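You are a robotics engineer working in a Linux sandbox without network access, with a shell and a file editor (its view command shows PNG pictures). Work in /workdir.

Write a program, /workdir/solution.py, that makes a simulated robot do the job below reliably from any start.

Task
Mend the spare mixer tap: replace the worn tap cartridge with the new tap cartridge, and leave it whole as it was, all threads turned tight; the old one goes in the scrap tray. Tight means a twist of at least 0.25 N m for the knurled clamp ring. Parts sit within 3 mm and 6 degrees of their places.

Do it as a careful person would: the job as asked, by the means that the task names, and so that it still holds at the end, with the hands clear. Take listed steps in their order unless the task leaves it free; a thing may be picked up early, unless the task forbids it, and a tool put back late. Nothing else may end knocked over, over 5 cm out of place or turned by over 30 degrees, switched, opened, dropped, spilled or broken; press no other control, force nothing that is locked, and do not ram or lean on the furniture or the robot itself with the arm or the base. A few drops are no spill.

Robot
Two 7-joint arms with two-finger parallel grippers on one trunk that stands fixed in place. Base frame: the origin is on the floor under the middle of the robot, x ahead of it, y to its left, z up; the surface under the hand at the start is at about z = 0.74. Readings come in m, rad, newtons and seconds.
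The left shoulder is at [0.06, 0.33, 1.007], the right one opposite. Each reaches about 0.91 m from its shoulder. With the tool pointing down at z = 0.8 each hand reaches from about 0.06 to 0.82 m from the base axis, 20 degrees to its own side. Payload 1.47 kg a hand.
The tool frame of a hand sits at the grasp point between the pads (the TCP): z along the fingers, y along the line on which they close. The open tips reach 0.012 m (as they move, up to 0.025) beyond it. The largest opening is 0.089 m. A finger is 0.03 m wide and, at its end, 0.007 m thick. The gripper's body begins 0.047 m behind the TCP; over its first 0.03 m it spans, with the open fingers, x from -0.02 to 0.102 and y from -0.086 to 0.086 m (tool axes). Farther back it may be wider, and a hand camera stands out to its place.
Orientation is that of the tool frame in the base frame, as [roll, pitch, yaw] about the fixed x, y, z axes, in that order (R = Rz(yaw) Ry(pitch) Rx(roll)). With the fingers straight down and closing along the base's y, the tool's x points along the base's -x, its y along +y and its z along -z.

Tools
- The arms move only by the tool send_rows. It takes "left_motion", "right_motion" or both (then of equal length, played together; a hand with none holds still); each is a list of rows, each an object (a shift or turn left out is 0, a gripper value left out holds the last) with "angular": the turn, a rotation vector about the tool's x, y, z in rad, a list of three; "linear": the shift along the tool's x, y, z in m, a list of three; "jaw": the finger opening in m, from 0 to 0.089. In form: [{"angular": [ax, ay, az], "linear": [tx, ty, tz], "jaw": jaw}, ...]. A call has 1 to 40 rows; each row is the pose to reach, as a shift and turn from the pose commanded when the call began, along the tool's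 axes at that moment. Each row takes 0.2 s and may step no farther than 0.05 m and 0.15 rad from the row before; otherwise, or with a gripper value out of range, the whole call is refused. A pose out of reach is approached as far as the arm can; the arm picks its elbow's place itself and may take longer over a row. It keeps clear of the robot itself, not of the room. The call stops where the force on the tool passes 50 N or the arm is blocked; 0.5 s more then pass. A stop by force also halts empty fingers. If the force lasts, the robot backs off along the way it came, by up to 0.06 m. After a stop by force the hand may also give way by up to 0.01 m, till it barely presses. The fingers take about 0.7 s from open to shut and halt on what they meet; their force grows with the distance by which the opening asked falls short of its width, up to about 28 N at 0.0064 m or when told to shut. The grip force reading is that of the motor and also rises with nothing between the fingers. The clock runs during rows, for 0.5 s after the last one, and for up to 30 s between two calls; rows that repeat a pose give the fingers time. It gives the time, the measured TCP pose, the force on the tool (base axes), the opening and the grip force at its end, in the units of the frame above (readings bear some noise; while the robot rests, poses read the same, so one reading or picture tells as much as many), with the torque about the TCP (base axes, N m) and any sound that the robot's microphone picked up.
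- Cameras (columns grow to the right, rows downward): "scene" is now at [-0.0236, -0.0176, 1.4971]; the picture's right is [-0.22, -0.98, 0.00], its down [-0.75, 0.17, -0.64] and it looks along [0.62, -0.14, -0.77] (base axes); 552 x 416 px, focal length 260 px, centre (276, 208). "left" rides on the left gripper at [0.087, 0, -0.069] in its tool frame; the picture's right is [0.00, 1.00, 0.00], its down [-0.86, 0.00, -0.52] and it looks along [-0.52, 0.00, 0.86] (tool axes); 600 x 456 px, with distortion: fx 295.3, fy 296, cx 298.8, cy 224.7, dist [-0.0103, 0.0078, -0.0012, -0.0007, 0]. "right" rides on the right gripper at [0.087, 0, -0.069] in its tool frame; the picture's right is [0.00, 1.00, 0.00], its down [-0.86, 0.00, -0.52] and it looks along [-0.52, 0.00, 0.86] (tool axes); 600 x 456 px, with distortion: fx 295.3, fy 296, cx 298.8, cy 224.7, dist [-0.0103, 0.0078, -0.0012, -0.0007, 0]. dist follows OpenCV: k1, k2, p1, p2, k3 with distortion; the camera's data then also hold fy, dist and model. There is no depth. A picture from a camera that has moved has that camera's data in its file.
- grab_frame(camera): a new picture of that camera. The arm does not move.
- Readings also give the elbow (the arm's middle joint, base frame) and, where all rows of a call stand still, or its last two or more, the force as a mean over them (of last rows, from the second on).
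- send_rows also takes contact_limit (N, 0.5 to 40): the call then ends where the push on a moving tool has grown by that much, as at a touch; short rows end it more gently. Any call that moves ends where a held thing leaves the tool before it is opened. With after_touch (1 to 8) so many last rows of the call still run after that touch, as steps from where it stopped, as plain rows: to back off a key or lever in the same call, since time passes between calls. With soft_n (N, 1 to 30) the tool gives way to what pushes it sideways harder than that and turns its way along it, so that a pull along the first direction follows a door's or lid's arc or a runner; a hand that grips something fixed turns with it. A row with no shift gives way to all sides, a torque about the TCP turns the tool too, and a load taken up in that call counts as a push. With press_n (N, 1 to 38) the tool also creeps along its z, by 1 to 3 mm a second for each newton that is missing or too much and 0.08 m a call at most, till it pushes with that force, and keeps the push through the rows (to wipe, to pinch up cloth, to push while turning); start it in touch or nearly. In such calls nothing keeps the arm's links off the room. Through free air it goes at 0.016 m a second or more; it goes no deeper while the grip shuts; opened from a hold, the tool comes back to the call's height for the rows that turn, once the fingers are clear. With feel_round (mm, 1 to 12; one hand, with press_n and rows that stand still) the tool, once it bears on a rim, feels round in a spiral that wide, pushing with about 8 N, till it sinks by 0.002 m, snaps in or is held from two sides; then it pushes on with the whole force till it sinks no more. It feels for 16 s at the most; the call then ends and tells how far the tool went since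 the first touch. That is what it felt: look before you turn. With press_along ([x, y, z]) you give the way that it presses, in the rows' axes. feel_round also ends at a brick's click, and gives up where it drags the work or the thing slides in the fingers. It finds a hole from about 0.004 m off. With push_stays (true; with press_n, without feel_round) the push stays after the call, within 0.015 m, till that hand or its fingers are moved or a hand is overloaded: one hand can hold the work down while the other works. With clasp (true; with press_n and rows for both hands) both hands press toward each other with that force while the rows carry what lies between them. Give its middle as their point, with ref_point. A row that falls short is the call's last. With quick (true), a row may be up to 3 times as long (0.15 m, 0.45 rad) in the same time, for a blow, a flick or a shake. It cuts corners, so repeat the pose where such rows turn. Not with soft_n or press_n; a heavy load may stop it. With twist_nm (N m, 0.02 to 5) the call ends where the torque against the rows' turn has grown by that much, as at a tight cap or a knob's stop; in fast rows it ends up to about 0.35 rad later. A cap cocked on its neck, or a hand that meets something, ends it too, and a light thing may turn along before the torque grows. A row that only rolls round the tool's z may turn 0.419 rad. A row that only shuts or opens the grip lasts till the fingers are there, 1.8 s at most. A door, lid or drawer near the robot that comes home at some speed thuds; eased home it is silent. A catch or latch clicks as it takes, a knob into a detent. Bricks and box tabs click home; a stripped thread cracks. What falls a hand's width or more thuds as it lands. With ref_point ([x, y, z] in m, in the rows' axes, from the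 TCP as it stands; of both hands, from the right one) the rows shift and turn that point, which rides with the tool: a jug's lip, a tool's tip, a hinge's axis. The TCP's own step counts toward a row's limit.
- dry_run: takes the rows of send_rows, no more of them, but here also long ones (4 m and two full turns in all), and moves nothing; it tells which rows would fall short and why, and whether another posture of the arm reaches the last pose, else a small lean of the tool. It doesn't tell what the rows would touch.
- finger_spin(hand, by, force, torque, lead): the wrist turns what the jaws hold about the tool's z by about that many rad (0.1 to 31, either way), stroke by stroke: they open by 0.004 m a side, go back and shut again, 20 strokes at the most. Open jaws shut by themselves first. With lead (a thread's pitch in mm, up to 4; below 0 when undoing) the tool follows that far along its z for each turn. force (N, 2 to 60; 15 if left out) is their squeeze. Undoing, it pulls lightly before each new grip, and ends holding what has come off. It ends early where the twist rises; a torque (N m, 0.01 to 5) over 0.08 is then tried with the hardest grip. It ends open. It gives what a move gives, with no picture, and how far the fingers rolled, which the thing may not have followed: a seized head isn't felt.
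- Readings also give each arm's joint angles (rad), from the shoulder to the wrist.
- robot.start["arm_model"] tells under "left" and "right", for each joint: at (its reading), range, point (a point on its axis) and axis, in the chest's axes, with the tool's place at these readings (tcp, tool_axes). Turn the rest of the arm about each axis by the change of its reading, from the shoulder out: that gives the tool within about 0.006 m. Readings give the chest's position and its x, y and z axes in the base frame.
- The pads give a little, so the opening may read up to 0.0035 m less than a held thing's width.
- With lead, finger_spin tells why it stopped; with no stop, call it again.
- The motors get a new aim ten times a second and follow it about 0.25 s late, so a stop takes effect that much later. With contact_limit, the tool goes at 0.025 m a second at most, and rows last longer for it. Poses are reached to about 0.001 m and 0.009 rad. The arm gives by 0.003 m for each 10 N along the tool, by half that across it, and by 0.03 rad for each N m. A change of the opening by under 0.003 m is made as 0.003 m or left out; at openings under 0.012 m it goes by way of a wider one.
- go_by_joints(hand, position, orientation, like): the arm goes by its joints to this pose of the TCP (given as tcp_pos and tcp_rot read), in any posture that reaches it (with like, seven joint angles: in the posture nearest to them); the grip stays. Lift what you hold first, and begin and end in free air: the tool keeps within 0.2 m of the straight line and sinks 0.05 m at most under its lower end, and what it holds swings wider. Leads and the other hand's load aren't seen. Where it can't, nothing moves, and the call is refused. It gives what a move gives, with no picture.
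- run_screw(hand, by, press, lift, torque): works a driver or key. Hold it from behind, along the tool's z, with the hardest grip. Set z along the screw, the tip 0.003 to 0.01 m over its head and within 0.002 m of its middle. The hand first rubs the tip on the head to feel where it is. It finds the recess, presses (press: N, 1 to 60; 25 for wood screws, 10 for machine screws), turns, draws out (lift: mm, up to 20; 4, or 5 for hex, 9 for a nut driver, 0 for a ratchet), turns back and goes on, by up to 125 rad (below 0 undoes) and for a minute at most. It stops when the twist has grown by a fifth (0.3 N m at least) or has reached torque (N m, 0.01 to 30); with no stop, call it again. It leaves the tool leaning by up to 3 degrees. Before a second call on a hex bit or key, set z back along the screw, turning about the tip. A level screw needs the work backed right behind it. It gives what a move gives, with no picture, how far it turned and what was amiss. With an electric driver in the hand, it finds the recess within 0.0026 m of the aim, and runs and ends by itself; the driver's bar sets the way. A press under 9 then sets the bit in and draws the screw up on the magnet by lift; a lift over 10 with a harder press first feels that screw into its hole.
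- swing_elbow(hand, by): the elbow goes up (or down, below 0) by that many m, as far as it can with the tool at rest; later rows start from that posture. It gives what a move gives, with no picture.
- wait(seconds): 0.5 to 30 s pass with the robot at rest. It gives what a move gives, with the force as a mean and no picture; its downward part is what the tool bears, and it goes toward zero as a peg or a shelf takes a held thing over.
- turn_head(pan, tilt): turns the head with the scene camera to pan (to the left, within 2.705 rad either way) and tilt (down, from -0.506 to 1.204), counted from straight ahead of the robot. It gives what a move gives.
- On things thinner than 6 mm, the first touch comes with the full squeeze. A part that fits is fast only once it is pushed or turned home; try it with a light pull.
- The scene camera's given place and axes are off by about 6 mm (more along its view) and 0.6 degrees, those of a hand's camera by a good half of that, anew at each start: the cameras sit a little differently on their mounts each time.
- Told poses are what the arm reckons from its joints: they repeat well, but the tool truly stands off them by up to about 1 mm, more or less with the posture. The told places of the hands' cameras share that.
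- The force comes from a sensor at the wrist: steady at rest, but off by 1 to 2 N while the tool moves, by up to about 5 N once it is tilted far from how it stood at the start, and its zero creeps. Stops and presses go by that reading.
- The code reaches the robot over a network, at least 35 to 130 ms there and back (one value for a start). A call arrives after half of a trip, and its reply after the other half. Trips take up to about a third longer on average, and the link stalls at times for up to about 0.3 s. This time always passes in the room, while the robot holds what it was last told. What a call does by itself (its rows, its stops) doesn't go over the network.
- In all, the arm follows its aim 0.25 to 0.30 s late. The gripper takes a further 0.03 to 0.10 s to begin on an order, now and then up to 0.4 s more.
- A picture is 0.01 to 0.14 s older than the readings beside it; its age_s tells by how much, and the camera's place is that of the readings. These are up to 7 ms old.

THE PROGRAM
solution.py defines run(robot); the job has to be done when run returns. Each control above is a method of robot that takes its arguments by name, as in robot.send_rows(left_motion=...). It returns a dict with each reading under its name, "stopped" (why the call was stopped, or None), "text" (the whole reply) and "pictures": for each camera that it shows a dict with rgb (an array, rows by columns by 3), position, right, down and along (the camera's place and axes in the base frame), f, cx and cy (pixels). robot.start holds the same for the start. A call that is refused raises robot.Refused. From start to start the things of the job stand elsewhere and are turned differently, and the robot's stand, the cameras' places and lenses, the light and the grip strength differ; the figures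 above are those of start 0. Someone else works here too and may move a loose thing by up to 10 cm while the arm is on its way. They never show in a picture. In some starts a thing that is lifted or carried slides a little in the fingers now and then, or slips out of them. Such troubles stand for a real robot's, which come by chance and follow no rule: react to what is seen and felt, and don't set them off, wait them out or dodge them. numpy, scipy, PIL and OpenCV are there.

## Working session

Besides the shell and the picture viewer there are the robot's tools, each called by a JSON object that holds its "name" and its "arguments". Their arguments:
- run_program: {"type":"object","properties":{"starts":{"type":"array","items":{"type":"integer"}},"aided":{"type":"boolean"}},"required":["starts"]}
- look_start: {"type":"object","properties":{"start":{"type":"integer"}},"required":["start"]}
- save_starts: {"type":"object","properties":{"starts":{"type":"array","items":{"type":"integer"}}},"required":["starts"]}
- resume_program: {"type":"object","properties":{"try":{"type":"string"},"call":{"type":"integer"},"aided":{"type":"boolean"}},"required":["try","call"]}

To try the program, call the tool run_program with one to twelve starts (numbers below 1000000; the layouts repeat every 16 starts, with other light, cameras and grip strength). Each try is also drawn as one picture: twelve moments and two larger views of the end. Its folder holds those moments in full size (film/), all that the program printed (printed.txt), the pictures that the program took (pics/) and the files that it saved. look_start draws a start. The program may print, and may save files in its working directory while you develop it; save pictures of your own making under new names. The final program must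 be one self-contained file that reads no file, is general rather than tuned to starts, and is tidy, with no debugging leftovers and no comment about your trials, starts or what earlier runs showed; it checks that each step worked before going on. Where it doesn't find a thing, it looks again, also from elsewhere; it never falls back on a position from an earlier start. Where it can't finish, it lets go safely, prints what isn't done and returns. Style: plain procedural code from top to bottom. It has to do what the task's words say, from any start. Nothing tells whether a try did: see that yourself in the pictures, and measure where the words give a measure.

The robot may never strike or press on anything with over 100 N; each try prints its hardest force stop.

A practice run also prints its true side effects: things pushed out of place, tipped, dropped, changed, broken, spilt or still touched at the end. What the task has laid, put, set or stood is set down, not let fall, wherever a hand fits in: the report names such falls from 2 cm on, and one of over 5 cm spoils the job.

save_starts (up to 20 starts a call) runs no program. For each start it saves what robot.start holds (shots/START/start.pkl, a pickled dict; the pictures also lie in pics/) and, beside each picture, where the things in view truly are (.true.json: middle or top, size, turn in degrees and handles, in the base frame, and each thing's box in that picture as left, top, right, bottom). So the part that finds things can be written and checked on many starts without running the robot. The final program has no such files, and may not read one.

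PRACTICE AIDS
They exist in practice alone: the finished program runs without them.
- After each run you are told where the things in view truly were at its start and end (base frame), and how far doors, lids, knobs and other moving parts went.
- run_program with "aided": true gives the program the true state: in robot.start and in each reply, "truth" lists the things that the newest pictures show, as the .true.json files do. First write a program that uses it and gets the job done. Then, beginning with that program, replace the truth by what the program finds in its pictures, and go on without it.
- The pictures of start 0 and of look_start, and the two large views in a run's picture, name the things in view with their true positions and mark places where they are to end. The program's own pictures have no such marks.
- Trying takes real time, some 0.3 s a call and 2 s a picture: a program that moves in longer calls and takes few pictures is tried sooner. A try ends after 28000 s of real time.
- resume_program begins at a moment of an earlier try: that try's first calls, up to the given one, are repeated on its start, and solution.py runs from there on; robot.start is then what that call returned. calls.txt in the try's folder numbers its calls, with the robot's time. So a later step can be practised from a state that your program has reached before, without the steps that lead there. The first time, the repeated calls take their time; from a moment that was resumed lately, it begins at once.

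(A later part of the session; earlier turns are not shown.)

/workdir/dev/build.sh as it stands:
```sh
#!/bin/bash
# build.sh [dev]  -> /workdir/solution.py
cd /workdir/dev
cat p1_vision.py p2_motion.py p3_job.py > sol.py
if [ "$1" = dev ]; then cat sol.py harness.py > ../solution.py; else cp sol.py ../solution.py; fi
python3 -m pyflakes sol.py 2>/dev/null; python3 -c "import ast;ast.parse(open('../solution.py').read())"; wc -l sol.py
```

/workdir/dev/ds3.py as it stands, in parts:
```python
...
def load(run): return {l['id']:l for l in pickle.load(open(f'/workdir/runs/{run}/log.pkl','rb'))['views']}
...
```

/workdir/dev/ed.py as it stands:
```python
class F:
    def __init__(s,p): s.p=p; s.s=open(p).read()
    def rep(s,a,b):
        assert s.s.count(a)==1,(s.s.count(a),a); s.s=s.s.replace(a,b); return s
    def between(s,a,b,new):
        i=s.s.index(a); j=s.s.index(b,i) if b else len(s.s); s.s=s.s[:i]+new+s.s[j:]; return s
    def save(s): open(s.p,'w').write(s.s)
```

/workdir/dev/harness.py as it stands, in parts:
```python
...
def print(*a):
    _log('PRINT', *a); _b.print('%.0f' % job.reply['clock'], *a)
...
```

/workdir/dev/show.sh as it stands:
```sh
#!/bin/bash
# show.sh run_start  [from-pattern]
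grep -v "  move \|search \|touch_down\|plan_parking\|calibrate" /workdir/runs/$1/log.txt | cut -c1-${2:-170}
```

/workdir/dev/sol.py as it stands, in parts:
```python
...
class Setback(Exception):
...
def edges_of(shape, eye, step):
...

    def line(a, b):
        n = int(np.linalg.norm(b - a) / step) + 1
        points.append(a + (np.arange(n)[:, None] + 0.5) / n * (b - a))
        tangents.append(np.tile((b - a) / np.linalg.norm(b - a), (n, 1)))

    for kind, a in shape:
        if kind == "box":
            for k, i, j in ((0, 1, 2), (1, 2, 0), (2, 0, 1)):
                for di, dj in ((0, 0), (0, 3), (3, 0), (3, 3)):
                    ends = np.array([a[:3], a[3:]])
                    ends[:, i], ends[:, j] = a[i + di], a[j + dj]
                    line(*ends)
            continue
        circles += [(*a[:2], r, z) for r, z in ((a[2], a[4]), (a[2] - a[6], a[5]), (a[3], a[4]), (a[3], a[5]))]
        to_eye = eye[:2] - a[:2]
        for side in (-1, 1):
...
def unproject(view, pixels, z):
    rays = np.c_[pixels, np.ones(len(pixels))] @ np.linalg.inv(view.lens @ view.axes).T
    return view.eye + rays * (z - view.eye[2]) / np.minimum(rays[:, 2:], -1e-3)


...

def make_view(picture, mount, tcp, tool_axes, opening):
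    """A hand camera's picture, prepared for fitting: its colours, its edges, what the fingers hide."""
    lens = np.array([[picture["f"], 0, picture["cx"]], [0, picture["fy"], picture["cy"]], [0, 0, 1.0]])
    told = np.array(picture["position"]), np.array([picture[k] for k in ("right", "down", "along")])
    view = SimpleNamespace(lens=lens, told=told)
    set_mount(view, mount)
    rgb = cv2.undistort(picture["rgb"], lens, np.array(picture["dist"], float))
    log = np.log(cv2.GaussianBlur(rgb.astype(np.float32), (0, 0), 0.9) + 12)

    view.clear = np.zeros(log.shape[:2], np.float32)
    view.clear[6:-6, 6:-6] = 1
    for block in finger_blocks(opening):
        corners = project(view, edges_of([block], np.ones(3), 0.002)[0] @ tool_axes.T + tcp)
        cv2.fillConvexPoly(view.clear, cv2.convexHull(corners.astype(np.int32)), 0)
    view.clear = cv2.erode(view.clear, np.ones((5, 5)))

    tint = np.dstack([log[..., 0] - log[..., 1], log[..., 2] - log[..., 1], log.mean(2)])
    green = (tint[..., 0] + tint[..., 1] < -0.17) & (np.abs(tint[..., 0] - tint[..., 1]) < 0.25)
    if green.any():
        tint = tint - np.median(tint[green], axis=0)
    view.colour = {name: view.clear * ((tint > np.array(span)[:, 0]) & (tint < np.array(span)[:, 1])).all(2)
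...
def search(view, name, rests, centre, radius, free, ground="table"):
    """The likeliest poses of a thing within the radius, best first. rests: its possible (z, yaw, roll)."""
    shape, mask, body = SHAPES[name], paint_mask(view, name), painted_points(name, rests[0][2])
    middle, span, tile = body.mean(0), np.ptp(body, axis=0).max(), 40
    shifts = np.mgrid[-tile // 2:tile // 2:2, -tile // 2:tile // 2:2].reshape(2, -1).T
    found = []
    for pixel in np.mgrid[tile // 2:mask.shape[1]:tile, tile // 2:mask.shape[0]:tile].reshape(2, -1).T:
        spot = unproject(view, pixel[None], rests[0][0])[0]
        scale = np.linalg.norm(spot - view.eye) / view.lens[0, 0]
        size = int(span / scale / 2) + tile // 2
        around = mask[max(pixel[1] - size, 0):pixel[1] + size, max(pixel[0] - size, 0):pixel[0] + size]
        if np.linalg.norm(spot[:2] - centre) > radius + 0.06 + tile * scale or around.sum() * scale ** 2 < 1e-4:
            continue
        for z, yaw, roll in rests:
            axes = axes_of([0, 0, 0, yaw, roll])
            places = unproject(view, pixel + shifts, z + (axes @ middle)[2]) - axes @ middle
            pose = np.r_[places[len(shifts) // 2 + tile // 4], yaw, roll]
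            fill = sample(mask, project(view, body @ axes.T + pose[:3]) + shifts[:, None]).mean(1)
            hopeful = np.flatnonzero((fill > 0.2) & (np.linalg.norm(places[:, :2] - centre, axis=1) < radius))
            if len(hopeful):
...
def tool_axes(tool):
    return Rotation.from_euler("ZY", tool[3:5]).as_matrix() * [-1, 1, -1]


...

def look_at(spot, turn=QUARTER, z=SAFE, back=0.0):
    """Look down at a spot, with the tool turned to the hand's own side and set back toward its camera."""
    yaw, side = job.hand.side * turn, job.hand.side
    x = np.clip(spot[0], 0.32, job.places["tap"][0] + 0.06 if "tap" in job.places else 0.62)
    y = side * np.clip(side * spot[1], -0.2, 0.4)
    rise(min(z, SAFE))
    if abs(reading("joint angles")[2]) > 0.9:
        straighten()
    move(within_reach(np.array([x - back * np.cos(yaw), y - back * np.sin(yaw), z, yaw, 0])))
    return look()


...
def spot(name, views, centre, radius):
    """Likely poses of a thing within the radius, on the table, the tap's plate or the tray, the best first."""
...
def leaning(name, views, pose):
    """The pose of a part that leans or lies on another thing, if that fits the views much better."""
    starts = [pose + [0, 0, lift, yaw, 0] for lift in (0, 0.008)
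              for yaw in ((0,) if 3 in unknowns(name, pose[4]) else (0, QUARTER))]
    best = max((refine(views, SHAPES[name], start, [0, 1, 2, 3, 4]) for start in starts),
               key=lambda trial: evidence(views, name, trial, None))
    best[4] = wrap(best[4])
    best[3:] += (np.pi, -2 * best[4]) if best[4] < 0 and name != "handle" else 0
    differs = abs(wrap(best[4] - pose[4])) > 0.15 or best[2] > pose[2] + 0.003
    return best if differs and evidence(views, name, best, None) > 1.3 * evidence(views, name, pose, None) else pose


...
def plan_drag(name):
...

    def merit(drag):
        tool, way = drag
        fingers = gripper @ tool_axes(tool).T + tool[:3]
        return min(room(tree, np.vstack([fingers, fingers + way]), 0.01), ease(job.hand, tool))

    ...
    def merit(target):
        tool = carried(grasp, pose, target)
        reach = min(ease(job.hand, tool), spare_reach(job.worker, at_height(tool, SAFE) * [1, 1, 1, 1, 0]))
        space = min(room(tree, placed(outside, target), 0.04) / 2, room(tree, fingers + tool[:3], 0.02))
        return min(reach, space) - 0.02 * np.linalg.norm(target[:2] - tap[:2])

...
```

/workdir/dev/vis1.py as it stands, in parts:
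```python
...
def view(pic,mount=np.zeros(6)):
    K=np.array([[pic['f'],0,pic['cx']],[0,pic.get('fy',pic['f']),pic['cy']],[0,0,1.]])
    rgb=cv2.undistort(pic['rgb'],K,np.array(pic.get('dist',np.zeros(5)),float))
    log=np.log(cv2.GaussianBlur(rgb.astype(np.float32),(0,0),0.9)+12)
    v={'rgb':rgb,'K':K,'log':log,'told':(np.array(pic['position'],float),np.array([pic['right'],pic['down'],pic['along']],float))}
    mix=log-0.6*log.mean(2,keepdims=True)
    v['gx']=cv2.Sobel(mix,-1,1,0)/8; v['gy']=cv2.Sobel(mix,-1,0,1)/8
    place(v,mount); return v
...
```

{"name": "run_program", "arguments": {"starts": [64,69,70,72,73,74,75,76,77,78,79,80], "aided": true}}

```text
start 64: the program ran to its end; ended at 833 s after 357 calls; force stops 0; side effects: none; picture: runs/043_start64/film.png
truly, at the start (base frame, m): new tap cartridge middle [0.48, 0.002, 0.777], turned 27.0 degrees; tap handle middle [0.65, -0.06, 0.887], turned -90.0 degrees; tap cover middle [0.65, -0.03, 0.854], turned -90.0 degrees; tap scrap top [0.545, -0.205, 0.744], turned -90.0 degrees; scrap tray middle [0.545, -0.205, 0.751], turned -90.0 degrees; valve knob middle [0.53, 0.215, 0.751], turned -90.0 degrees; sediment cartridge middle [0.615, 0.215, 0.78], turned -90.0 degrees; swivel spout middle [0.522, 0.36, 0.815], turned -90.0 degrees; carbon cartridge middle [0.57, 0.285, 0.78], turned -90.0 degrees
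truly, at the end (base frame, m): new tap cartridge middle [0.649, -0.03, 0.856], turned -90.0 degrees; tap handle middle [0.651, -0.06, 0.887], turned -90.0 degrees; tap cover middle [0.65, -0.03, 0.854], turned -90.0 degrees; worn tap cartridge middle [0.544, -0.204, 0.781], turned -90.0 degrees; tap scrap top [0.545, -0.205, 0.744], turned -90.0 degrees; swivel spout middle [0.522, 0.36, 0.815], turned -90.0 degrees; housing seal middle [0.545, 0.425, 0.758], turned -90.0 degrees; carbon cartridge middle [0.57, 0.285, 0.78], turned -90.0 degrees
833 The tap is mended.

start 69: the program ran to its end; ended at 917 s after 397 calls; force stops 0; side effects: none; picture: runs/043_start69/film.png
truly, at the start (base frame, m): new tap cartridge middle [0.664, 0.104, 0.777], turned -103.0 degrees; tap handle middle [0.65, -0.06, 0.887], turned -90.0 degrees; tap cover middle [0.65, -0.03, 0.854], turned -90.0 degrees; tap scrap top [0.537, 0.01, 0.744], turned 139.0 degrees; swivel spout middle [0.522, 0.36, 0.815], turned -90.0 degrees; valve knob middle [0.53, 0.215, 0.751], turned -90.0 degrees; carbon cartridge middle [0.57, 0.285, 0.78], turned -90.0 degrees; sediment cartridge middle [0.615, 0.215, 0.78], turned -90.0 degrees; mineral cartridge middle [0.66, 0.285, 0.78], turned -90.0 degrees; scrap tray middle [0.537, 0.01, 0.751], turned 139.0 degrees; housing seal middle [0.545, 0.425, 0.758], turned -90.0 degrees
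truly, at the end (base frame, m): new tap cartridge middle [0.649, -0.03, 0.856], turned -90.0 degrees; heat stop ring middle [0.65, -0.029, 0.866], turned -90.0 degrees; tap handle middle [0.65, -0.06, 0.888], turned -90.0 degrees; knurled clamp ring middle [0.65, -0.03, 0.851], turned -86.0 degrees; tap cover middle [0.65, -0.03, 0.854], turned -91.0 degrees; worn tap cartridge middle [0.538, 0.011, 0.781], turned -90.0 degrees; tap scrap top [0.537, 0.01, 0.744], turned 139.0 degrees; swivel spout middle [0.522, 0.36, 0.815], turned -90.0 degrees; housing seal middle [0.545, 0.425, 0.758], turned -90.0 degrees; carbon cartridge middle [0.57, 0.285, 0.78], turned -90.0 degrees
917 The tap is mended.

start 70: the program ran to its end; ended at 861 s after 361 calls; force stops 0; side effects: none; picture: runs/043_start70/film.png
truly, at the start (base frame, m): new tap cartridge middle [0.415, -0.058, 0.777], turned 104.0 degrees; tap handle middle [0.6, 0.04, 0.887], turned -90.0 degrees; tap cover middle [0.6, 0.07, 0.854], turned -90.0 degrees; tap scrap top [0.495, -0.105, 0.744], turned -90.0 degrees; scrap tray middle [0.495, -0.105, 0.751], turned -90.0 degrees; valve knob middle [0.48, 0.315, 0.751], turned -90.0 degrees; sediment cartridge middle [0.565, 0.315, 0.78], turned -90.0 degrees; carbon cartridge middle [0.52, 0.385, 0.78], turned -90.0 degrees; swivel spout middle [0.472, 0.46, 0.815], turned -90.0 degrees
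truly, at the end (base frame, m): tap handle middle [0.601, 0.04, 0.887], turned -88.0 degrees; tap cover middle [0.6, 0.07, 0.854], turned -90.0 degrees; worn tap cartridge middle [0.494, -0.105, 0.781], turned -90.0 degrees; tap scrap top [0.495, -0.105, 0.744], turned -90.0 degrees; swivel spout middle [0.472, 0.46, 0.815], turned -90.0 degrees; valve knob middle [0.48, 0.315, 0.751], turned -90.0 degrees; carbon cartridge middle [0.52, 0.385, 0.78], turned -90.0 degrees; plate tier middle [0.49, -0.458, 0.761], turned -90.0 degrees; housing seal middle [0.495, 0.525, 0.758], turned -90.0 degrees; sediment cartridge middle [0.565, 0.315, 0.78], turned -90.0 degrees
861 The tap is mended.

start 72: the program ran to its end; ended at 937 s after 401 calls; force stops 0; side effects: none; picture: runs/043_start72/film.png
truly, at the start (base frame, m): new tap cartridge middle [0.402, 0.035, 0.777], turned -103.0 degrees; tap handle middle [0.6, -0.11, 0.887], turned -90.0 degrees; tap cover middle [0.6, -0.08, 0.854], turned -90.0 degrees; tap scrap top [0.467, -0.068, 0.744], turned -53.0 degrees; scrap tray middle [0.467, -0.068, 0.751], turned -53.0 degrees; swivel spout middle [0.472, 0.31, 0.815], turned -90.0 degrees; carbon cartridge middle [0.52, 0.235, 0.78], turned -90.0 degrees; valve knob middle [0.48, 0.165, 0.751], turned -90.0 degrees; sediment cartridge middle [0.565, 0.165, 0.78], turned -90.0 degrees
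truly, at the end (base frame, m): new tap cartridge middle [0.599, -0.08, 0.856], turned -91.0 degrees; tap handle middle [0.601, -0.11, 0.888], turned -91.0 degrees; tap cover middle [0.6, -0.08, 0.854], turned -90.0 degrees; worn tap cartridge middle [0.466, -0.068, 0.781], turned -90.0 degrees; tap scrap top [0.467, -0.068, 0.744], turned -53.0 degrees; swivel spout middle [0.472, 0.31, 0.815], turned -90.0 degrees; housing seal middle [0.495, 0.375, 0.758], turned -90.0 degrees; housing seal middle [0.495, 0.46, 0.758], turned -90.0 degrees; carbon cartridge middle [0.52, 0.235, 0.78], turned -90.0 degrees; seal board middle [0.495, 0.46, 0.752], turned -90.0 degrees; housing seal middle [0.495, 0.545, 0.758], turned -90.0 degrees; valve knob middle [0.48, 0.165, 0.751], turned -90.0 degrees
737 put on stop ring: it is no longer where it was
937 The tap is mended.

start 73: the program ran to its end; ended at 868 s after 365 calls; force stops 0; side effects: none; picture: runs/043_start73/film.png
truly, at the start (base frame, m): new tap cartridge middle [0.614, -0.083, 0.777], turned -5.0 degrees; tap handle middle [0.6, 0.04, 0.887], turned -90.0 degrees; tap cover middle [0.6, 0.07, 0.854], turned -90.0 degrees; tap scrap top [0.495, -0.105, 0.744], turned -90.0 degrees; scrap tray middle [0.495, -0.105, 0.751], turned -90.0 degrees; valve knob middle [0.48, 0.315, 0.751], turned -90.0 degrees; sediment cartridge middle [0.565, 0.315, 0.78], turned -90.0 degrees; carbon cartridge middle [0.52, 0.385, 0.78], turned -90.0 degrees; swivel spout middle [0.472, 0.46, 0.815], turned -90.0 degrees
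truly, at the end (base frame, m): tap handle middle [0.601, 0.039, 0.888], turned -90.0 degrees; tap cover middle [0.6, 0.07, 0.854], turned -90.0 degrees; worn tap cartridge middle [0.494, -0.105, 0.781], turned -89.0 degrees; tap scrap top [0.495, -0.105, 0.744], turned -90.0 degrees; swivel spout middle [0.472, 0.46, 0.815], turned -90.0 degrees; valve knob middle [0.48, 0.315, 0.751], turned -90.0 degrees; carbon cartridge middle [0.52, 0.385, 0.78], turned -90.0 degrees; plate tier middle [0.49, -0.458, 0.761], turned -90.0 degrees; housing seal middle [0.495, 0.525, 0.758], turned -90.0 degrees; sediment cartridge middle [0.565, 0.315, 0.78], turned -90.0 degrees
868 The tap is mended.

start 74: the program ran to its end; ended at 857 s after 363 calls; force stops 0; side effects: none; picture: runs/043_start74/film.png
truly, at the start (base frame, m): new tap cartridge middle [0.595, 0.105, 0.777], turned 148.0 degrees; tap handle middle [0.6, -0.11, 0.887], turned -90.0 degrees; tap cover middle [0.6, -0.08, 0.854], turned -90.0 degrees; tap scrap top [0.495, -0.255, 0.744], turned -90.0 degrees; scrap tray middle [0.495, -0.255, 0.751], turned -90.0 degrees; swivel spout middle [0.472, 0.31, 0.815], turned -90.0 degrees; carbon cartridge middle [0.52, 0.235, 0.78], turned -90.0 degrees; valve knob middle [0.48, 0.165, 0.751], turned -90.0 degrees; sediment cartridge middle [0.565, 0.165, 0.78], turned -90.0 degrees
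truly, at the end (base frame, m): new tap cartridge middle [0.599, -0.08, 0.856], turned -89.0 degrees; tap handle middle [0.601, -0.11, 0.888], turned -89.0 degrees; tap cover middle [0.6, -0.08, 0.854], turned -90.0 degrees; worn tap cartridge middle [0.494, -0.255, 0.781], turned -90.0 degrees; tap scrap top [0.495, -0.255, 0.744], turned -90.0 degrees; swivel spout middle [0.472, 0.31, 0.815], turned -90.0 degrees; housing seal middle [0.495, 0.375, 0.758], turned -90.0 degrees; housing seal middle [0.495, 0.46, 0.758], turned -90.0 degrees; carbon cartridge middle [0.52, 0.235, 0.78], turned -90.0 degrees; seal board middle [0.495, 0.46, 0.752], turned -90.0 degrees; scrap tray middle [0.495, -0.255, 0.751], turned -90.0 degrees; housing seal middle [0.495, 0.545, 0.758], turned -90.0 degrees; valve knob middle [0.48, 0.165, 0.751], turned -90.0 degrees
856 The tap is mended.

start 75: the program ran to its end; ended at 917 s after 390 calls; force stops 0; side effects: none; picture: runs/043_start75/film.png
truly, at the start (base frame, m): new tap cartridge middle [0.697, -0.133, 0.777], turned 28.0 degrees; tap handle middle [0.6, -0.01, 0.887], turned -90.0 degrees; tap cover middle [0.6, 0.02, 0.854], turned -90.0 degrees; tap scrap top [0.443, 0.081, 0.744], turned 113.0 degrees; scrap tray middle [0.443, 0.081, 0.751], turned 113.0 degrees; valve knob middle [0.48, 0.265, 0.751], turned -90.0 degrees; sediment cartridge middle [0.565, 0.265, 0.78], turned -90.0 degrees; carbon cartridge middle [0.52, 0.335, 0.78], turned -90.0 degrees; swivel spout middle [0.472, 0.41, 0.815], turned -90.0 degrees; mineral cartridge middle [0.61, 0.335, 0.78], turned -90.0 degrees
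truly, at the end (base frame, m): tap handle middle [0.601, -0.01, 0.888], turned -89.0 degrees; tap cover middle [0.6, 0.02, 0.854], turned -90.0 degrees; worn tap cartridge middle [0.442, 0.081, 0.781], turned -90.0 degrees; tap scrap top [0.443, 0.081, 0.744], turned 113.0 degrees; swivel spout middle [0.472, 0.41, 0.815], turned -90.0 degrees; carbon cartridge middle [0.52, 0.335, 0.78], turned -90.0 degrees; valve knob middle [0.48, 0.265, 0.751], turned -90.0 degrees; housing seal middle [0.495, 0.475, 0.758], turned -90.0 degrees; plate tier middle [0.49, -0.508, 0.761], turned -90.0 degrees; sediment cartridge middle [0.565, 0.265, 0.78], turned -90.0 degrees
917 The tap is mended.

start 76: the program ran to its end; ended at 807 s after 357 calls; force stops 0; side effects: none; picture: runs/043_start76/film.png
truly, at the start (base frame, m): new tap cartridge middle [0.442, 0.051, 0.777], turned -90.0 degrees; tap handle middle [0.6, -0.11, 0.887], turned -90.0 degrees; tap cover middle [0.6, -0.08, 0.854], turned -90.0 degrees; tap scrap top [0.495, -0.255, 0.744], turned -90.0 degrees; valve knob middle [0.48, 0.165, 0.751], turned -90.0 degrees; sediment cartridge middle [0.565, 0.165, 0.78], turned -90.0 degrees; carbon cartridge middle [0.52, 0.235, 0.78], turned -90.0 degrees; swivel spout middle [0.472, 0.31, 0.815], turned -90.0 degrees; scrap tray middle [0.495, -0.255, 0.751], turned -90.0 degrees; mineral cartridge middle [0.61, 0.235, 0.78], turned -90.0 degrees
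truly, at the end (base frame, m): new tap cartridge middle [0.599, -0.079, 0.856], turned -90.0 degrees; tap handle middle [0.6, -0.11, 0.888], turned -90.0 degrees; tap cover middle [0.6, -0.08, 0.854], turned -90.0 degrees; worn tap cartridge middle [0.494, -0.254, 0.781], turned -90.0 degrees; tap scrap top [0.495, -0.255, 0.744], turned -90.0 degrees; swivel spout middle [0.472, 0.31, 0.815], turned -90.0 degrees; housing seal middle [0.495, 0.375, 0.758], turned -90.0 degrees; housing seal middle [0.495, 0.46, 0.758], turned -90.0 degrees; carbon cartridge middle [0.52, 0.235, 0.78], turned -90.0 degrees; seal board middle [0.495, 0.46, 0.752], turned -90.0 degrees; scrap tray middle [0.495, -0.255, 0.751], turned -90.0 degrees; housing seal middle [0.495, 0.545, 0.758], turned -90.0 degrees; valve knob middle [0.48, 0.165, 0.751], turned -90.0 degrees
807 The tap is mended.

start 77: the program ran to its end; ended at 880 s after 377 calls; force stops 0; side effects: none; picture: runs/043_start77/film.png
truly, at the start (base frame, m): new tap cartridge middle [0.636, -0.154, 0.777], turned 93.0 degrees; tap handle middle [0.6, -0.06, 0.887], turned -90.0 degrees; tap cover middle [0.6, -0.03, 0.854], turned -90.0 degrees; tap scrap top [0.479, -0.041, 0.744], turned -14.0 degrees; valve knob middle [0.48, 0.215, 0.751], turned -90.0 degrees; scrap tray middle [0.479, -0.041, 0.751], turned -14.0 degrees; sediment cartridge middle [0.565, 0.215, 0.78], turned -90.0 degrees; carbon cartridge middle [0.52, 0.285, 0.78], turned -90.0 degrees; swivel spout middle [0.472, 0.36, 0.815], turned -90.0 degrees; mineral cartridge middle [0.61, 0.285, 0.78], turned -90.0 degrees
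truly, at the end (base frame, m): new tap cartridge middle [0.599, -0.029, 0.856], turned -90.0 degrees; tap handle middle [0.602, -0.059, 0.887], turned -87.0 degrees; tap cover middle [0.6, -0.03, 0.854], turned -90.0 degrees; worn tap cartridge middle [0.476, -0.041, 0.781], turned -90.0 degrees; tap scrap top [0.479, -0.041, 0.744], turned -14.0 degrees; swivel spout middle [0.472, 0.36, 0.815], turned -90.0 degrees; housing seal middle [0.495, 0.425, 0.758], turned -90.0 degrees; carbon cartridge middle [0.52, 0.285, 0.78], turned -90.0 degrees; valve knob middle [0.48, 0.215, 0.751], turned -90.0 degrees; housing seal middle [0.495, 0.51, 0.758], turned -90.0 degrees; seal board middle [0.495, 0.51, 0.752], turned -90.0 degrees
880 The tap is mended.

start 78: the program ran to its end; ended at 827 s after 358 calls; force stops 0; side effects: none; picture: runs/043_start78/film.png
truly, at the start (base frame, m): new tap cartridge middle [0.594, 0.1, 0.777], turned 45.0 degrees; tap handle middle [0.6, -0.11, 0.887], turned -90.0 degrees; tap cover middle [0.6, -0.08, 0.854], turned -90.0 degrees; tap scrap top [0.495, -0.255, 0.744], turned -90.0 degrees; scrap tray middle [0.495, -0.255, 0.751], turned -90.0 degrees; swivel spout middle [0.472, 0.31, 0.815], turned -90.0 degrees; valve knob middle [0.48, 0.165, 0.751], turned -90.0 degrees; sediment cartridge middle [0.565, 0.165, 0.78], turned -90.0 degrees; carbon cartridge middle [0.52, 0.235, 0.78], turned -90.0 degrees
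truly, at the end (base frame, m): new tap cartridge middle [0.599, -0.079, 0.856], turned -90.0 degrees; tap handle middle [0.601, -0.11, 0.888], turned -90.0 degrees; tap cover middle [0.6, -0.08, 0.854], turned -91.0 degrees; worn tap cartridge middle [0.493, -0.257, 0.781], turned -90.0 degrees; tap scrap top [0.495, -0.255, 0.744], turned -90.0 degrees; swivel spout middle [0.472, 0.31, 0.815], turned -90.0 degrees; housing seal middle [0.495, 0.375, 0.758], turned -90.0 degrees; housing seal middle [0.495, 0.46, 0.758], turned -90.0 degrees; carbon cartridge middle [0.52, 0.235, 0.78], turned -90.0 degrees; seal board middle [0.495, 0.46, 0.752], turned -90.0 degrees; scrap tray middle [0.495, -0.255, 0.751], turned -90.0 degrees; housing seal middle [0.495, 0.545, 0.758], turned -90.0 degrees; valve knob middle [0.48, 0.165, 0.751], turned -90.0 degrees
827 The tap is mended.

start 79: the program ran to its end; ended at 859 s after 372 calls; force stops 0; side effects: none; picture: runs/043_start79/film.png
truly, at the start (base frame, m): new tap cartridge middle [0.605, 0.104, 0.777], turned 54.0 degrees; tap handle middle [0.65, -0.06, 0.887], turned -90.0 degrees; tap cover middle [0.65, -0.03, 0.854], turned -90.0 degrees; tap scrap top [0.545, -0.205, 0.744], turned -90.0 degrees; scrap tray middle [0.545, -0.205, 0.751], turned -90.0 degrees; swivel spout middle [0.522, 0.36, 0.815], turned -90.0 degrees; valve knob middle [0.53, 0.215, 0.751], turned -90.0 degrees; carbon cartridge middle [0.57, 0.285, 0.78], turned -90.0 degrees; sediment cartridge middle [0.615, 0.215, 0.78], turned -90.0 degrees
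truly, at the end (base frame, m): new tap cartridge middle [0.649, -0.029, 0.856], turned -90.0 degrees; tap handle middle [0.65, -0.06, 0.888], turned -91.0 degrees; tap cover middle [0.65, -0.03, 0.854], turned -90.0 degrees; worn tap cartridge middle [0.544, -0.205, 0.781], turned -89.0 degrees; tap scrap top [0.545, -0.205, 0.744], turned -90.0 degrees; swivel spout middle [0.522, 0.36, 0.815], turned -90.0 degrees; housing seal middle [0.545, 0.425, 0.758], turned -90.0 degrees; carbon cartridge middle [0.57, 0.285, 0.78], turned -90.0 degrees
555 put on clamp ring: it is no longer where it was
859 The tap is mended.

start 80: the program ran to its end; ended at 804 s after 355 calls; force stops 0; side effects: none; picture: runs/043_start80/film.png
truly, at the start (base frame, m): new tap cartridge middle [0.48, 0.002, 0.777], turned 27.0 degrees; tap handle middle [0.65, -0.06, 0.887], turned -90.0 degrees; tap cover middle [0.65, -0.03, 0.854], turned -90.0 degrees; tap scrap top [0.545, -0.205, 0.744], turned -90.0 degrees; scrap tray middle [0.545, -0.205, 0.751], turned -90.0 degrees; valve knob middle [0.53, 0.215, 0.751], turned -90.0 degrees; swivel spout middle [0.522, 0.36, 0.815], turned -90.0 degrees; carbon cartridge middle [0.57, 0.285, 0.78], turned -90.0 degrees; sediment cartridge middle [0.615, 0.215, 0.78], turned -90.0 degrees
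truly, at the end (base frame, m): new tap cartridge middle [0.649, -0.03, 0.856], turned -90.0 degrees; tap handle middle [0.651, -0.06, 0.887], turned -90.0 degrees; tap cover middle [0.65, -0.03, 0.854], turned -90.0 degrees; worn tap cartridge middle [0.544, -0.207, 0.781], turned -89.0 degrees; tap scrap top [0.545, -0.205, 0.744], turned -90.0 degrees; swivel spout middle [0.522, 0.36, 0.815], turned -90.0 degrees; housing seal middle [0.545, 0.425, 0.758], turned -90.0 degrees; carbon cartridge middle [0.57, 0.285, 0.78], turned -90.0 degrees
804 The tap is mended.
```

```bash
cd /workdir/dev; mkdir -p bak13; cp p1_vision.py p2_motion.py p3_job.py bak13/; ./build.sh; awk 'length>120' sol.py; grep -n -i -E "truth|open\(|pickle|trial|start [0-9]|debug" ../solution.py
```

```text
1232 sol.py
304:        trial = pose.copy()
305:        trial[free] = values[:n]
306:        axes = axes_of(trial)
313:            errors.append(((project(view, f.points @ axes.T + trial[:3]) - f.edges) * f.normals).sum(1) * f.weight)
642:               key=lambda trial: evidence(views, name, trial, None))
653:    trials = [np.r_[pose[:3], yaw, 0] for yaw in np.radians(np.arange(0, 360, 5))]
656:        white = np.array([np.mean(in_sight(body, key, axes_of(trial).T @ (view.eye - pose[:3]))
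657:                                  * sample(view.colour["silver"], project(view, placed(key, trial))[None]))
658:                          for trial in trials])
661:    return refine(views, CARTRIDGE, trials[np.argmax(votes)], [0, 1, 3], (1.5, 1, 1))
```

View /workdir/runs/043_start72/film.png

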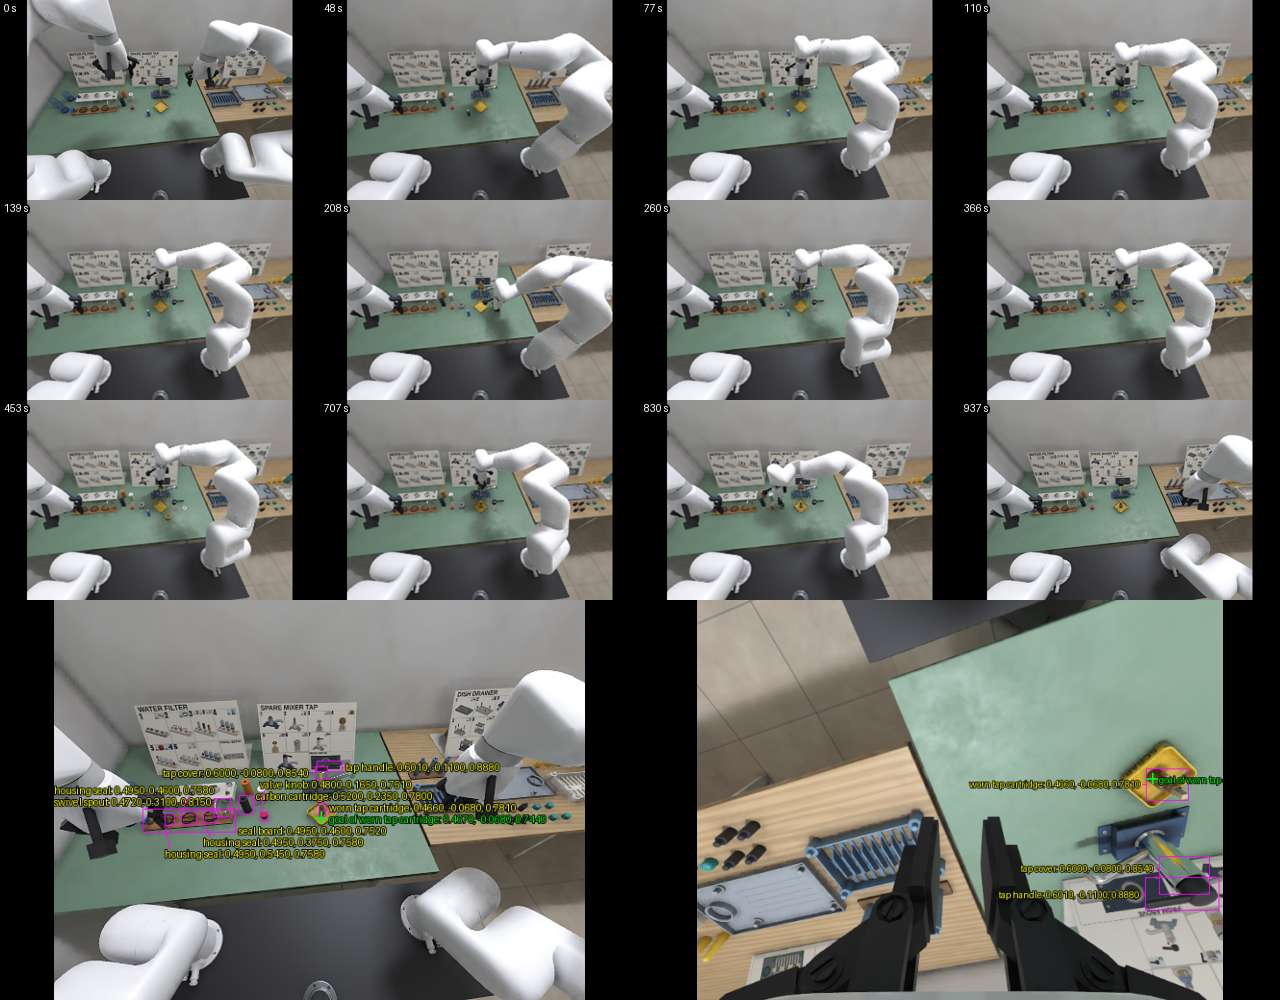

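```bash
cd /workdir/dev; ./show.sh 043_start72 170 | grep -E "stop ring"; python3 - <<'E'
import pickle,numpy as np,cv2
import sol
P=pickle.load(open('/workdir/runs/043_start72/log.pkl','rb'))
tiles=[]
for v in P['views']:
    for t in v['truth']:
        if t['name']=='heat stop ring':
            d=np.linalg.norm(np.array(v['pic']['position'])-t['centre'])
            print(v['id'],round(d,3),t['centre'],t['yaw'],t.get('box'))
            if d<0.2:
                p=v['pic']; q=np.array([p[k] for k in('right','down','along')])@(np.array(t['centre'])-p['position'])
                u,w=int(p['f']*q[0]/q[2]+p['cx']),int(p['fy']*q[1]/q[2]+p['cy'])
                c=p['rgb'][max(w-50,0):w+50,max(u-50,0):u+50]
                if c.shape[:2]==(100,100): tiles.append(cv2.resize(c,None,fx=4,fy=4,interpolation=cv2.INTER_CUBIC))
print(len(tiles))
cv2.imwrite('/workdir/pics/a.png',np.hstack(tiles[-4:])[...,::-1])
E
```

```text
188 #94  feel_top stop ring -> 0.0000  
197 #98  lift stop ring [600.3 -80.0 863.0 270 0] 15 -> None offset [-0.8  0.2 26.4] 
217 #108  locate stop ring -> None [424.7 -184.2 740.0 270 0]ERR [0.7 -0.2 0.0 0 0] 
217 #108 take_off stop ring -> None  
727 #297  locate stop ring -> None [424.6 -184.5 740.0 270 0]ERR [0.6 -0.5 0.0 0 0] 
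727 #297  plan_grasp stop ring [600.3 -80.0 863.0 270 0] False -> (right, (0.5236, 0, -0.0000, False), place)  
737 #301 PRINT put on stop ring: it is no longer where it was
750 #310   inspect stop ring [378.8 -99.9 740.0 270 0] -> [379.2 -100.5 740.0 270 0]  (2.4s)
750 #310  locate stop ring -> None [379.2 -100.5 740.0 270 0]ERR [0.2 0.5 0.0 0 0] (3.2s)
760 #315  plan_grasp stop ring [600.3 -80.0 863.0 270 0] False -> (right, (0.0000, 0, -0.0000, False), place)  
772 #319  recheck stop ring -> None v49 [379.2 -100.9 740.0 270 0]ERR [0.2 0.1 0.0 0 0] 
780 #324  lift stop ring [378.7 -100.8 740.0 270 0] -> None offset [-0.5  0.1 25.8] 
804 #337  feel_top stop ring 15 -> 0.0001  
804 #337 put_on stop ring -> None  (6.6s)
15 0.201 [0.6, -0.08, 0.866] -90.0 None
16 0.213 [0.6, -0.08, 0.866] -90.0 None
17 0.143 [0.6, -0.08, 0.866] -90.0 None
18 0.145 [0.6, -0.08, 0.866] -90.0 None
19 0.215 [0.6, -0.08, 0.866] -90.0 None
22 0.307 [0.424, -0.184, 0.743] -90.0 None
23 0.342 [0.424, -0.184, 0.743] -90.0 None
24 0.296 [0.424, -0.184, 0.743] -90.0 None
25 0.348 [0.424, -0.184, 0.743] -90.0 None
26 0.36 [0.424, -0.184, 0.743] -90.0 None
27 0.363 [0.424, -0.184, 0.743] -90.0 None
28 0.361 [0.424, -0.184, 0.743] -90.0 None
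29 0.426 [0.424, -0.184, 0.743] -90.0 None
30 0.428 [0.424, -0.184, 0.743] -90.0 None
31 0.374 [0.424, -0.184, 0.743] -90.0 None
33 0.365 [0.424, -0.184, 0.743] -90.0 None
35 0.296 [0.424, -0.184, 0.743] -90.0 None
36 0.144 [0.424, -0.184, 0.743] -90.0 None
37 0.094 [0.424, -0.184, 0.743] -90.0 None
38 0.342 [0.424, -0.184, 0.743] -90.0 None
41 0.309 [0.424, -0.184, 0.743] -90.0 None
42 0.143 [0.388, -0.118, 0.743] -90.0 None
43 0.3 [0.379, -0.101, 0.743] -90.0 None
44 0.31 [0.379, -0.101, 0.743] -90.0 None
45 0.309 [0.379, -0.101, 0.743] -90.0 None
46 0.31 [0.379, -0.101, 0.743] -90.0 None
47 0.332 [0.379, -0.101, 0.743] -90.0 None
48 0.332 [0.379, -0.101, 0.743] -90.0 None
49 0.167 [0.379, -0.101, 0.743] -90.0 None
50 0.127 [0.378, -0.101, 0.743] -90.0 None
51 0.326 [0.6, -0.079, 0.866] -90.0 None
55 0.201 [0.6, -0.079, 0.866] -90.0 None
7
```

View /workdir/pics/a.png

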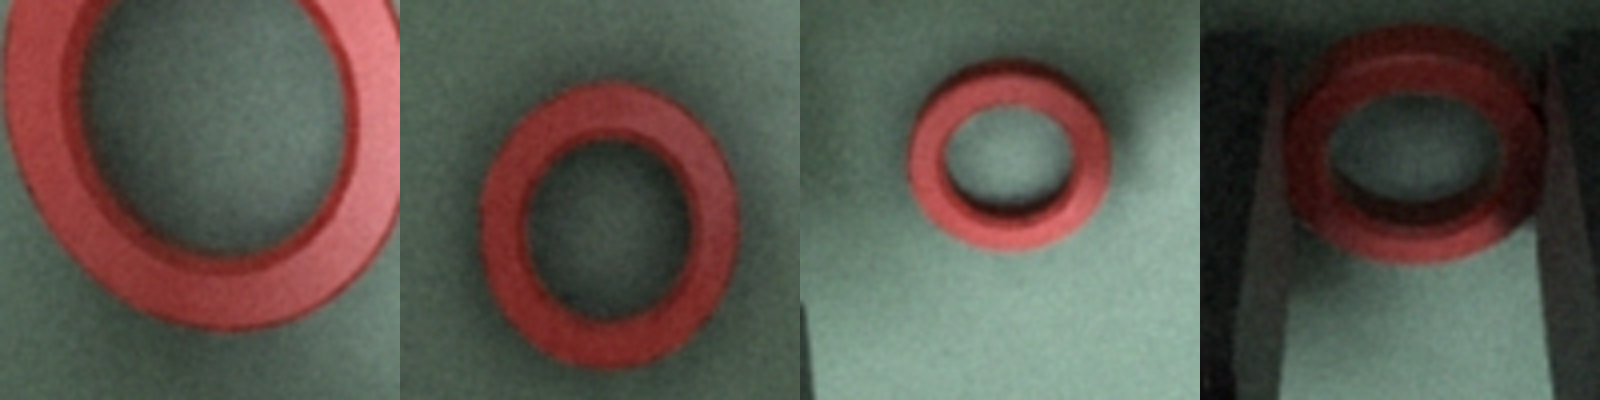

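```bash
cd /workdir/dev; sed -i -E 's/\btrials\b/turned/g; s/\btrial\b/fit/g' p1_vision.py p2_motion.py; ./build.sh; awk 'length>120' sol.py; grep -n -E "\bfit\b|\bturned\b" sol.py | cut -c1-150; python3 -c "import pyflakes" ; cmp sol.py ../solution.py && echo same
```

```text
1232 sol.py
304:        fit = pose.copy()
305:        fit[free] = values[:n]
306:        axes = axes_of(fit)
313:            errors.append(((project(view, f.points @ axes.T + fit[:3]) - f.edges) * f.normals).sum(1) * f.weight)
526:    """Look down at a spot, with the tool turned to the hand's own side and set back toward its camera."""
572:    score, pose, mount = max(fits, key=lambda fit: fit[0])
604:    """How much of the views a pose explains: of two that fit, the one that has more edges wins."""
642:               key=lambda fit: evidence(views, name, fit, None))
650:    """The standing cartridge's pose, turned to where its narrow white key shows."""
653:    turned = [np.r_[pose[:3], yaw, 0] for yaw in np.radians(np.arange(0, 360, 5))]
656:        white = np.array([np.mean(in_sight(body, key, axes_of(fit).T @ (view.eye - pose[:3]))
657:                                  * sample(view.colour["silver"], project(view, placed(key, fit))[None]))
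658:                          for fit in turned])
661:    return refine(views, CARTRIDGE, turned[np.argmax(votes)], [0, 1, 3], (1.5, 1, 1))
746:    """The tool's pose for gripping a part: turned from its yaw, tilted, and with the part off the pads' middle.
928:    A handle on its edge is turned to face a grip from the side; in that grip it is tilted to settle on its top.
1051:    turned, middle = 1, middle_yaw(job.hand, tool)
1054:        move(np.r_[tool[:2], tool[2] + min(turned, 19) * 0.0015 / (2 * np.pi), middle - 2.45, 0])
1056:        turned += 4.9
1057:        move(np.r_[tool[:2], tool[2] + min(turned, 19) * 0.0015 / (2 * np.pi), middle + 2.45, 0])
1058:        if turned > 20:
1189:    """Do a step, trying again after a setback, a refused call or a fit that breaks down; tells whether it is done."""
sameTraceback (most recent call last):
  File "<string>", line 1, in <module>
    import pyflakes
ModuleNotFoundError: No module named 'pyflakes'
```

```bash
cd /workdir/dev; cat > lint.py <<'E'
import ast,symtable,builtins,sys,re
src=open('sol.py').read(); top=symtable.symtable(src,'sol','exec')
defined={s.get_name() for s in top.get_symbols() if s.is_assigned() or s.is_imported() or s.is_namespace()}
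used=set()
def walk(t):
    kids=t.get_children()
    for s in t.get_symbols():
        n=s.get_name()
        if (s.is_global() or t is top) and s.is_referenced():
            used.add(n)
            if n not in defined and not hasattr(builtins,n): print('UNDEFINED',n,'in',t.get_name())
        if t is not top and s.is_local() and not s.is_referenced() and n not in('_','.0') and not any(n in free(k) for k in kids): print('unused local',n,'in',t.get_name())
        if t is not top and s.is_local() and n in defined and t.get_type()=='function': print('shadows',n,'in',t.get_name())
    for k in kids: walk(k)
def free(t):
    return {s.get_name() for s in t.get_symbols() if s.is_free()}
walk(top)
print('unused globals',defined-used-{'run'})
attrs=set(re.findall(r'\bjob\.(\w+)',src)); print(sorted(attrs))
E
python3 lint.py; sed -i 's/python3 -m pyflakes sol.py 2>\/dev\/null;/python3 lint.py | grep -E "UNDEF|unused";/' build.sh
```

```text
shadows x in drum
shadows y in drum
unused local height in raised
unused local k in edges_of
shadows x in edges_of
shadows y in edges_of
unused local y in finger_blocks
shadows y in finger_blocks
unused local z in finger_blocks
unused local steps in finger_blocks
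shadows tool_axes in make_view
unused local view in paint_mask
unused local shape in edge_score
unused local pose in edge_score
unused local shape in refine
unused local free in search
shadows spot in search
unused local jaw in move
unused local position in move
unused local axes in move
unused local bare in look
shadows spot in look_at
shadows x in look_at
shadows y in look_at
unused local rests in survey
unused local z in spot
shadows lift in leaning
unused local pose in key_side
unused local body in key_side
unused local view in key_side
unused local without in obstacles
shadows drag in merit
unused local chest in begin
unused local chest_axes in begin
unused globals set()
['failed_grasps', 'first_felt', 'free', 'hand', 'hands', 'held', 'lost_at', 'places', 'reply', 'robot', 'setbacks', 'worker']
```

```bash
cd /workdir/dev; python3 - <<'E'
from ed import F
f=F('p1_vision.py')
f.rep('def make_view(picture, mount, tcp, tool_axes, opening):','def make_view(picture, mount, tcp, hand_axes, opening):')
f.rep('[0] @ tool_axes.T + tcp)','[0] @ hand_axes.T + tcp)')
f.rep('        spot = unproject(view, pixel[None], rests[0][0])[0]\n        scale = np.linalg.norm(spot - view.eye)','        point = unproject(view, pixel[None], rests[0][0])[0]\n        scale = np.linalg.norm(point - view.eye)')
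f.rep('if np.linalg.norm(spot[:2] - centre) >','if np.linalg.norm(point[:2] - centre) >')
f.save()
f=F('p2_motion.py')
f.rep('def look_at(spot, turn','def look_at(point, turn').rep('Look down at a spot,','Look down at a point,').rep('np.clip(spot[0], 0.32','np.clip(point[0], 0.32').rep('side * spot[1]','side * point[1]')
f.rep('[0, 0, lift, yaw, 0] for lift in','[0, 0, up, yaw, 0] for up in')
f.rep('    def merit(drag):\n        tool, way = drag\n','    def merit(option):\n        tool, way = option\n')
f.save()
E
cat > lint2.py <<'E'
import ast
t=ast.parse(open('sol.py').read())
for fn in ast.walk(t):
    if isinstance(fn,ast.FunctionDef):
        st={n.id for n in ast.walk(fn) if isinstance(n,ast.Name) and isinstance(n.ctx,ast.Store)}|{a.arg for a in fn.args.args}
        ld={n.id for n in ast.walk(fn) if isinstance(n,ast.Name) and isinstance(n.ctx,ast.Load)}
        if st-ld-{'_'}: print('unused',fn.name,st-ld)
E
sed -i 's/python3 lint.py | grep -E "UNDEF|unused";/python3 lint.py | grep -E "UNDEF|unused globals \\{"; python3 lint2.py;/' build.sh; ./build.sh; python3 lint.py | grep -E "shadows|UNDEF|globals"; awk 'length>120' sol.py; diff <(cat bak13/p1_vision.py bak13/p2_motion.py bak13/p3_job.py) sol.py | grep '^>' | cut -c1-130
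```

```text
unused edges_of {'k'}
1232 sol.py
shadows x in drum
shadows y in drum
shadows x in edges_of
shadows y in edges_of
shadows y in finger_blocks
shadows x in look_at
shadows y in look_at
unused globals set()
> def make_view(picture, mount, tcp, hand_axes, opening):
>         corners = project(view, edges_of([block], np.ones(3), 0.002)[0] @ hand_axes.T + tcp)
>         fit = pose.copy()
>         fit[free] = values[:n]
>         axes = axes_of(fit)
>             errors.append(((project(view, f.points @ axes.T + fit[:3]) - f.edges) * f.normals).sum(1) * f.weight)
>         point = unproject(view, pixel[None], rests[0][0])[0]
>         scale = np.linalg.norm(point - view.eye) / view.lens[0, 0]
>         if np.linalg.norm(point[:2] - centre) > radius + 0.06 + tile * scale or around.sum() * scale ** 2 < 1e-4:
> def look_at(point, turn=QUARTER, z=SAFE, back=0.0):
>     """Look down at a point, with the tool turned to the hand's own side and set back toward its camera."""
>     x = np.clip(point[0], 0.32, job.places["tap"][0] + 0.06 if "tap" in job.places else 0.62)
>     y = side * np.clip(side * point[1], -0.2, 0.4)
>     starts = [pose + [0, 0, up, yaw, 0] for up in (0, 0.008)
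>                key=lambda fit: evidence(views, name, fit, None))
>     turned = [np.r_[pose[:3], yaw, 0] for yaw in np.radians(np.arange(0, 360, 5))]
>         white = np.array([np.mean(in_sight(body, key, axes_of(fit).T @ (view.eye - pose[:3]))
>                                   * sample(view.colour["silver"], project(view, placed(key, fit))[None]))
>                           for fit in turned])
>     return refine(views, CARTRIDGE, turned[np.argmax(votes)], [0, 1, 3], (1.5, 1, 1))
>     def merit(option):
>         tool, way = option
```

```bash
cd /workdir/dev; python3 - <<'E'
from ed import F
F('p1_vision.py').rep('for k, i, j in ((0, 1, 2), (1, 2, 0), (2, 0, 1)):','for i, j in ((1, 2), (2, 0), (0, 1)):').save()
E
./build.sh; mkdir -p bak14; cp p1_vision.py p2_motion.py p3_job.py sol.py bak14/; md5sum ../solution.py
```

```text
1232 sol.py
54769e3f678bccd6fb8d525a90a3499b  ../solution.py
```

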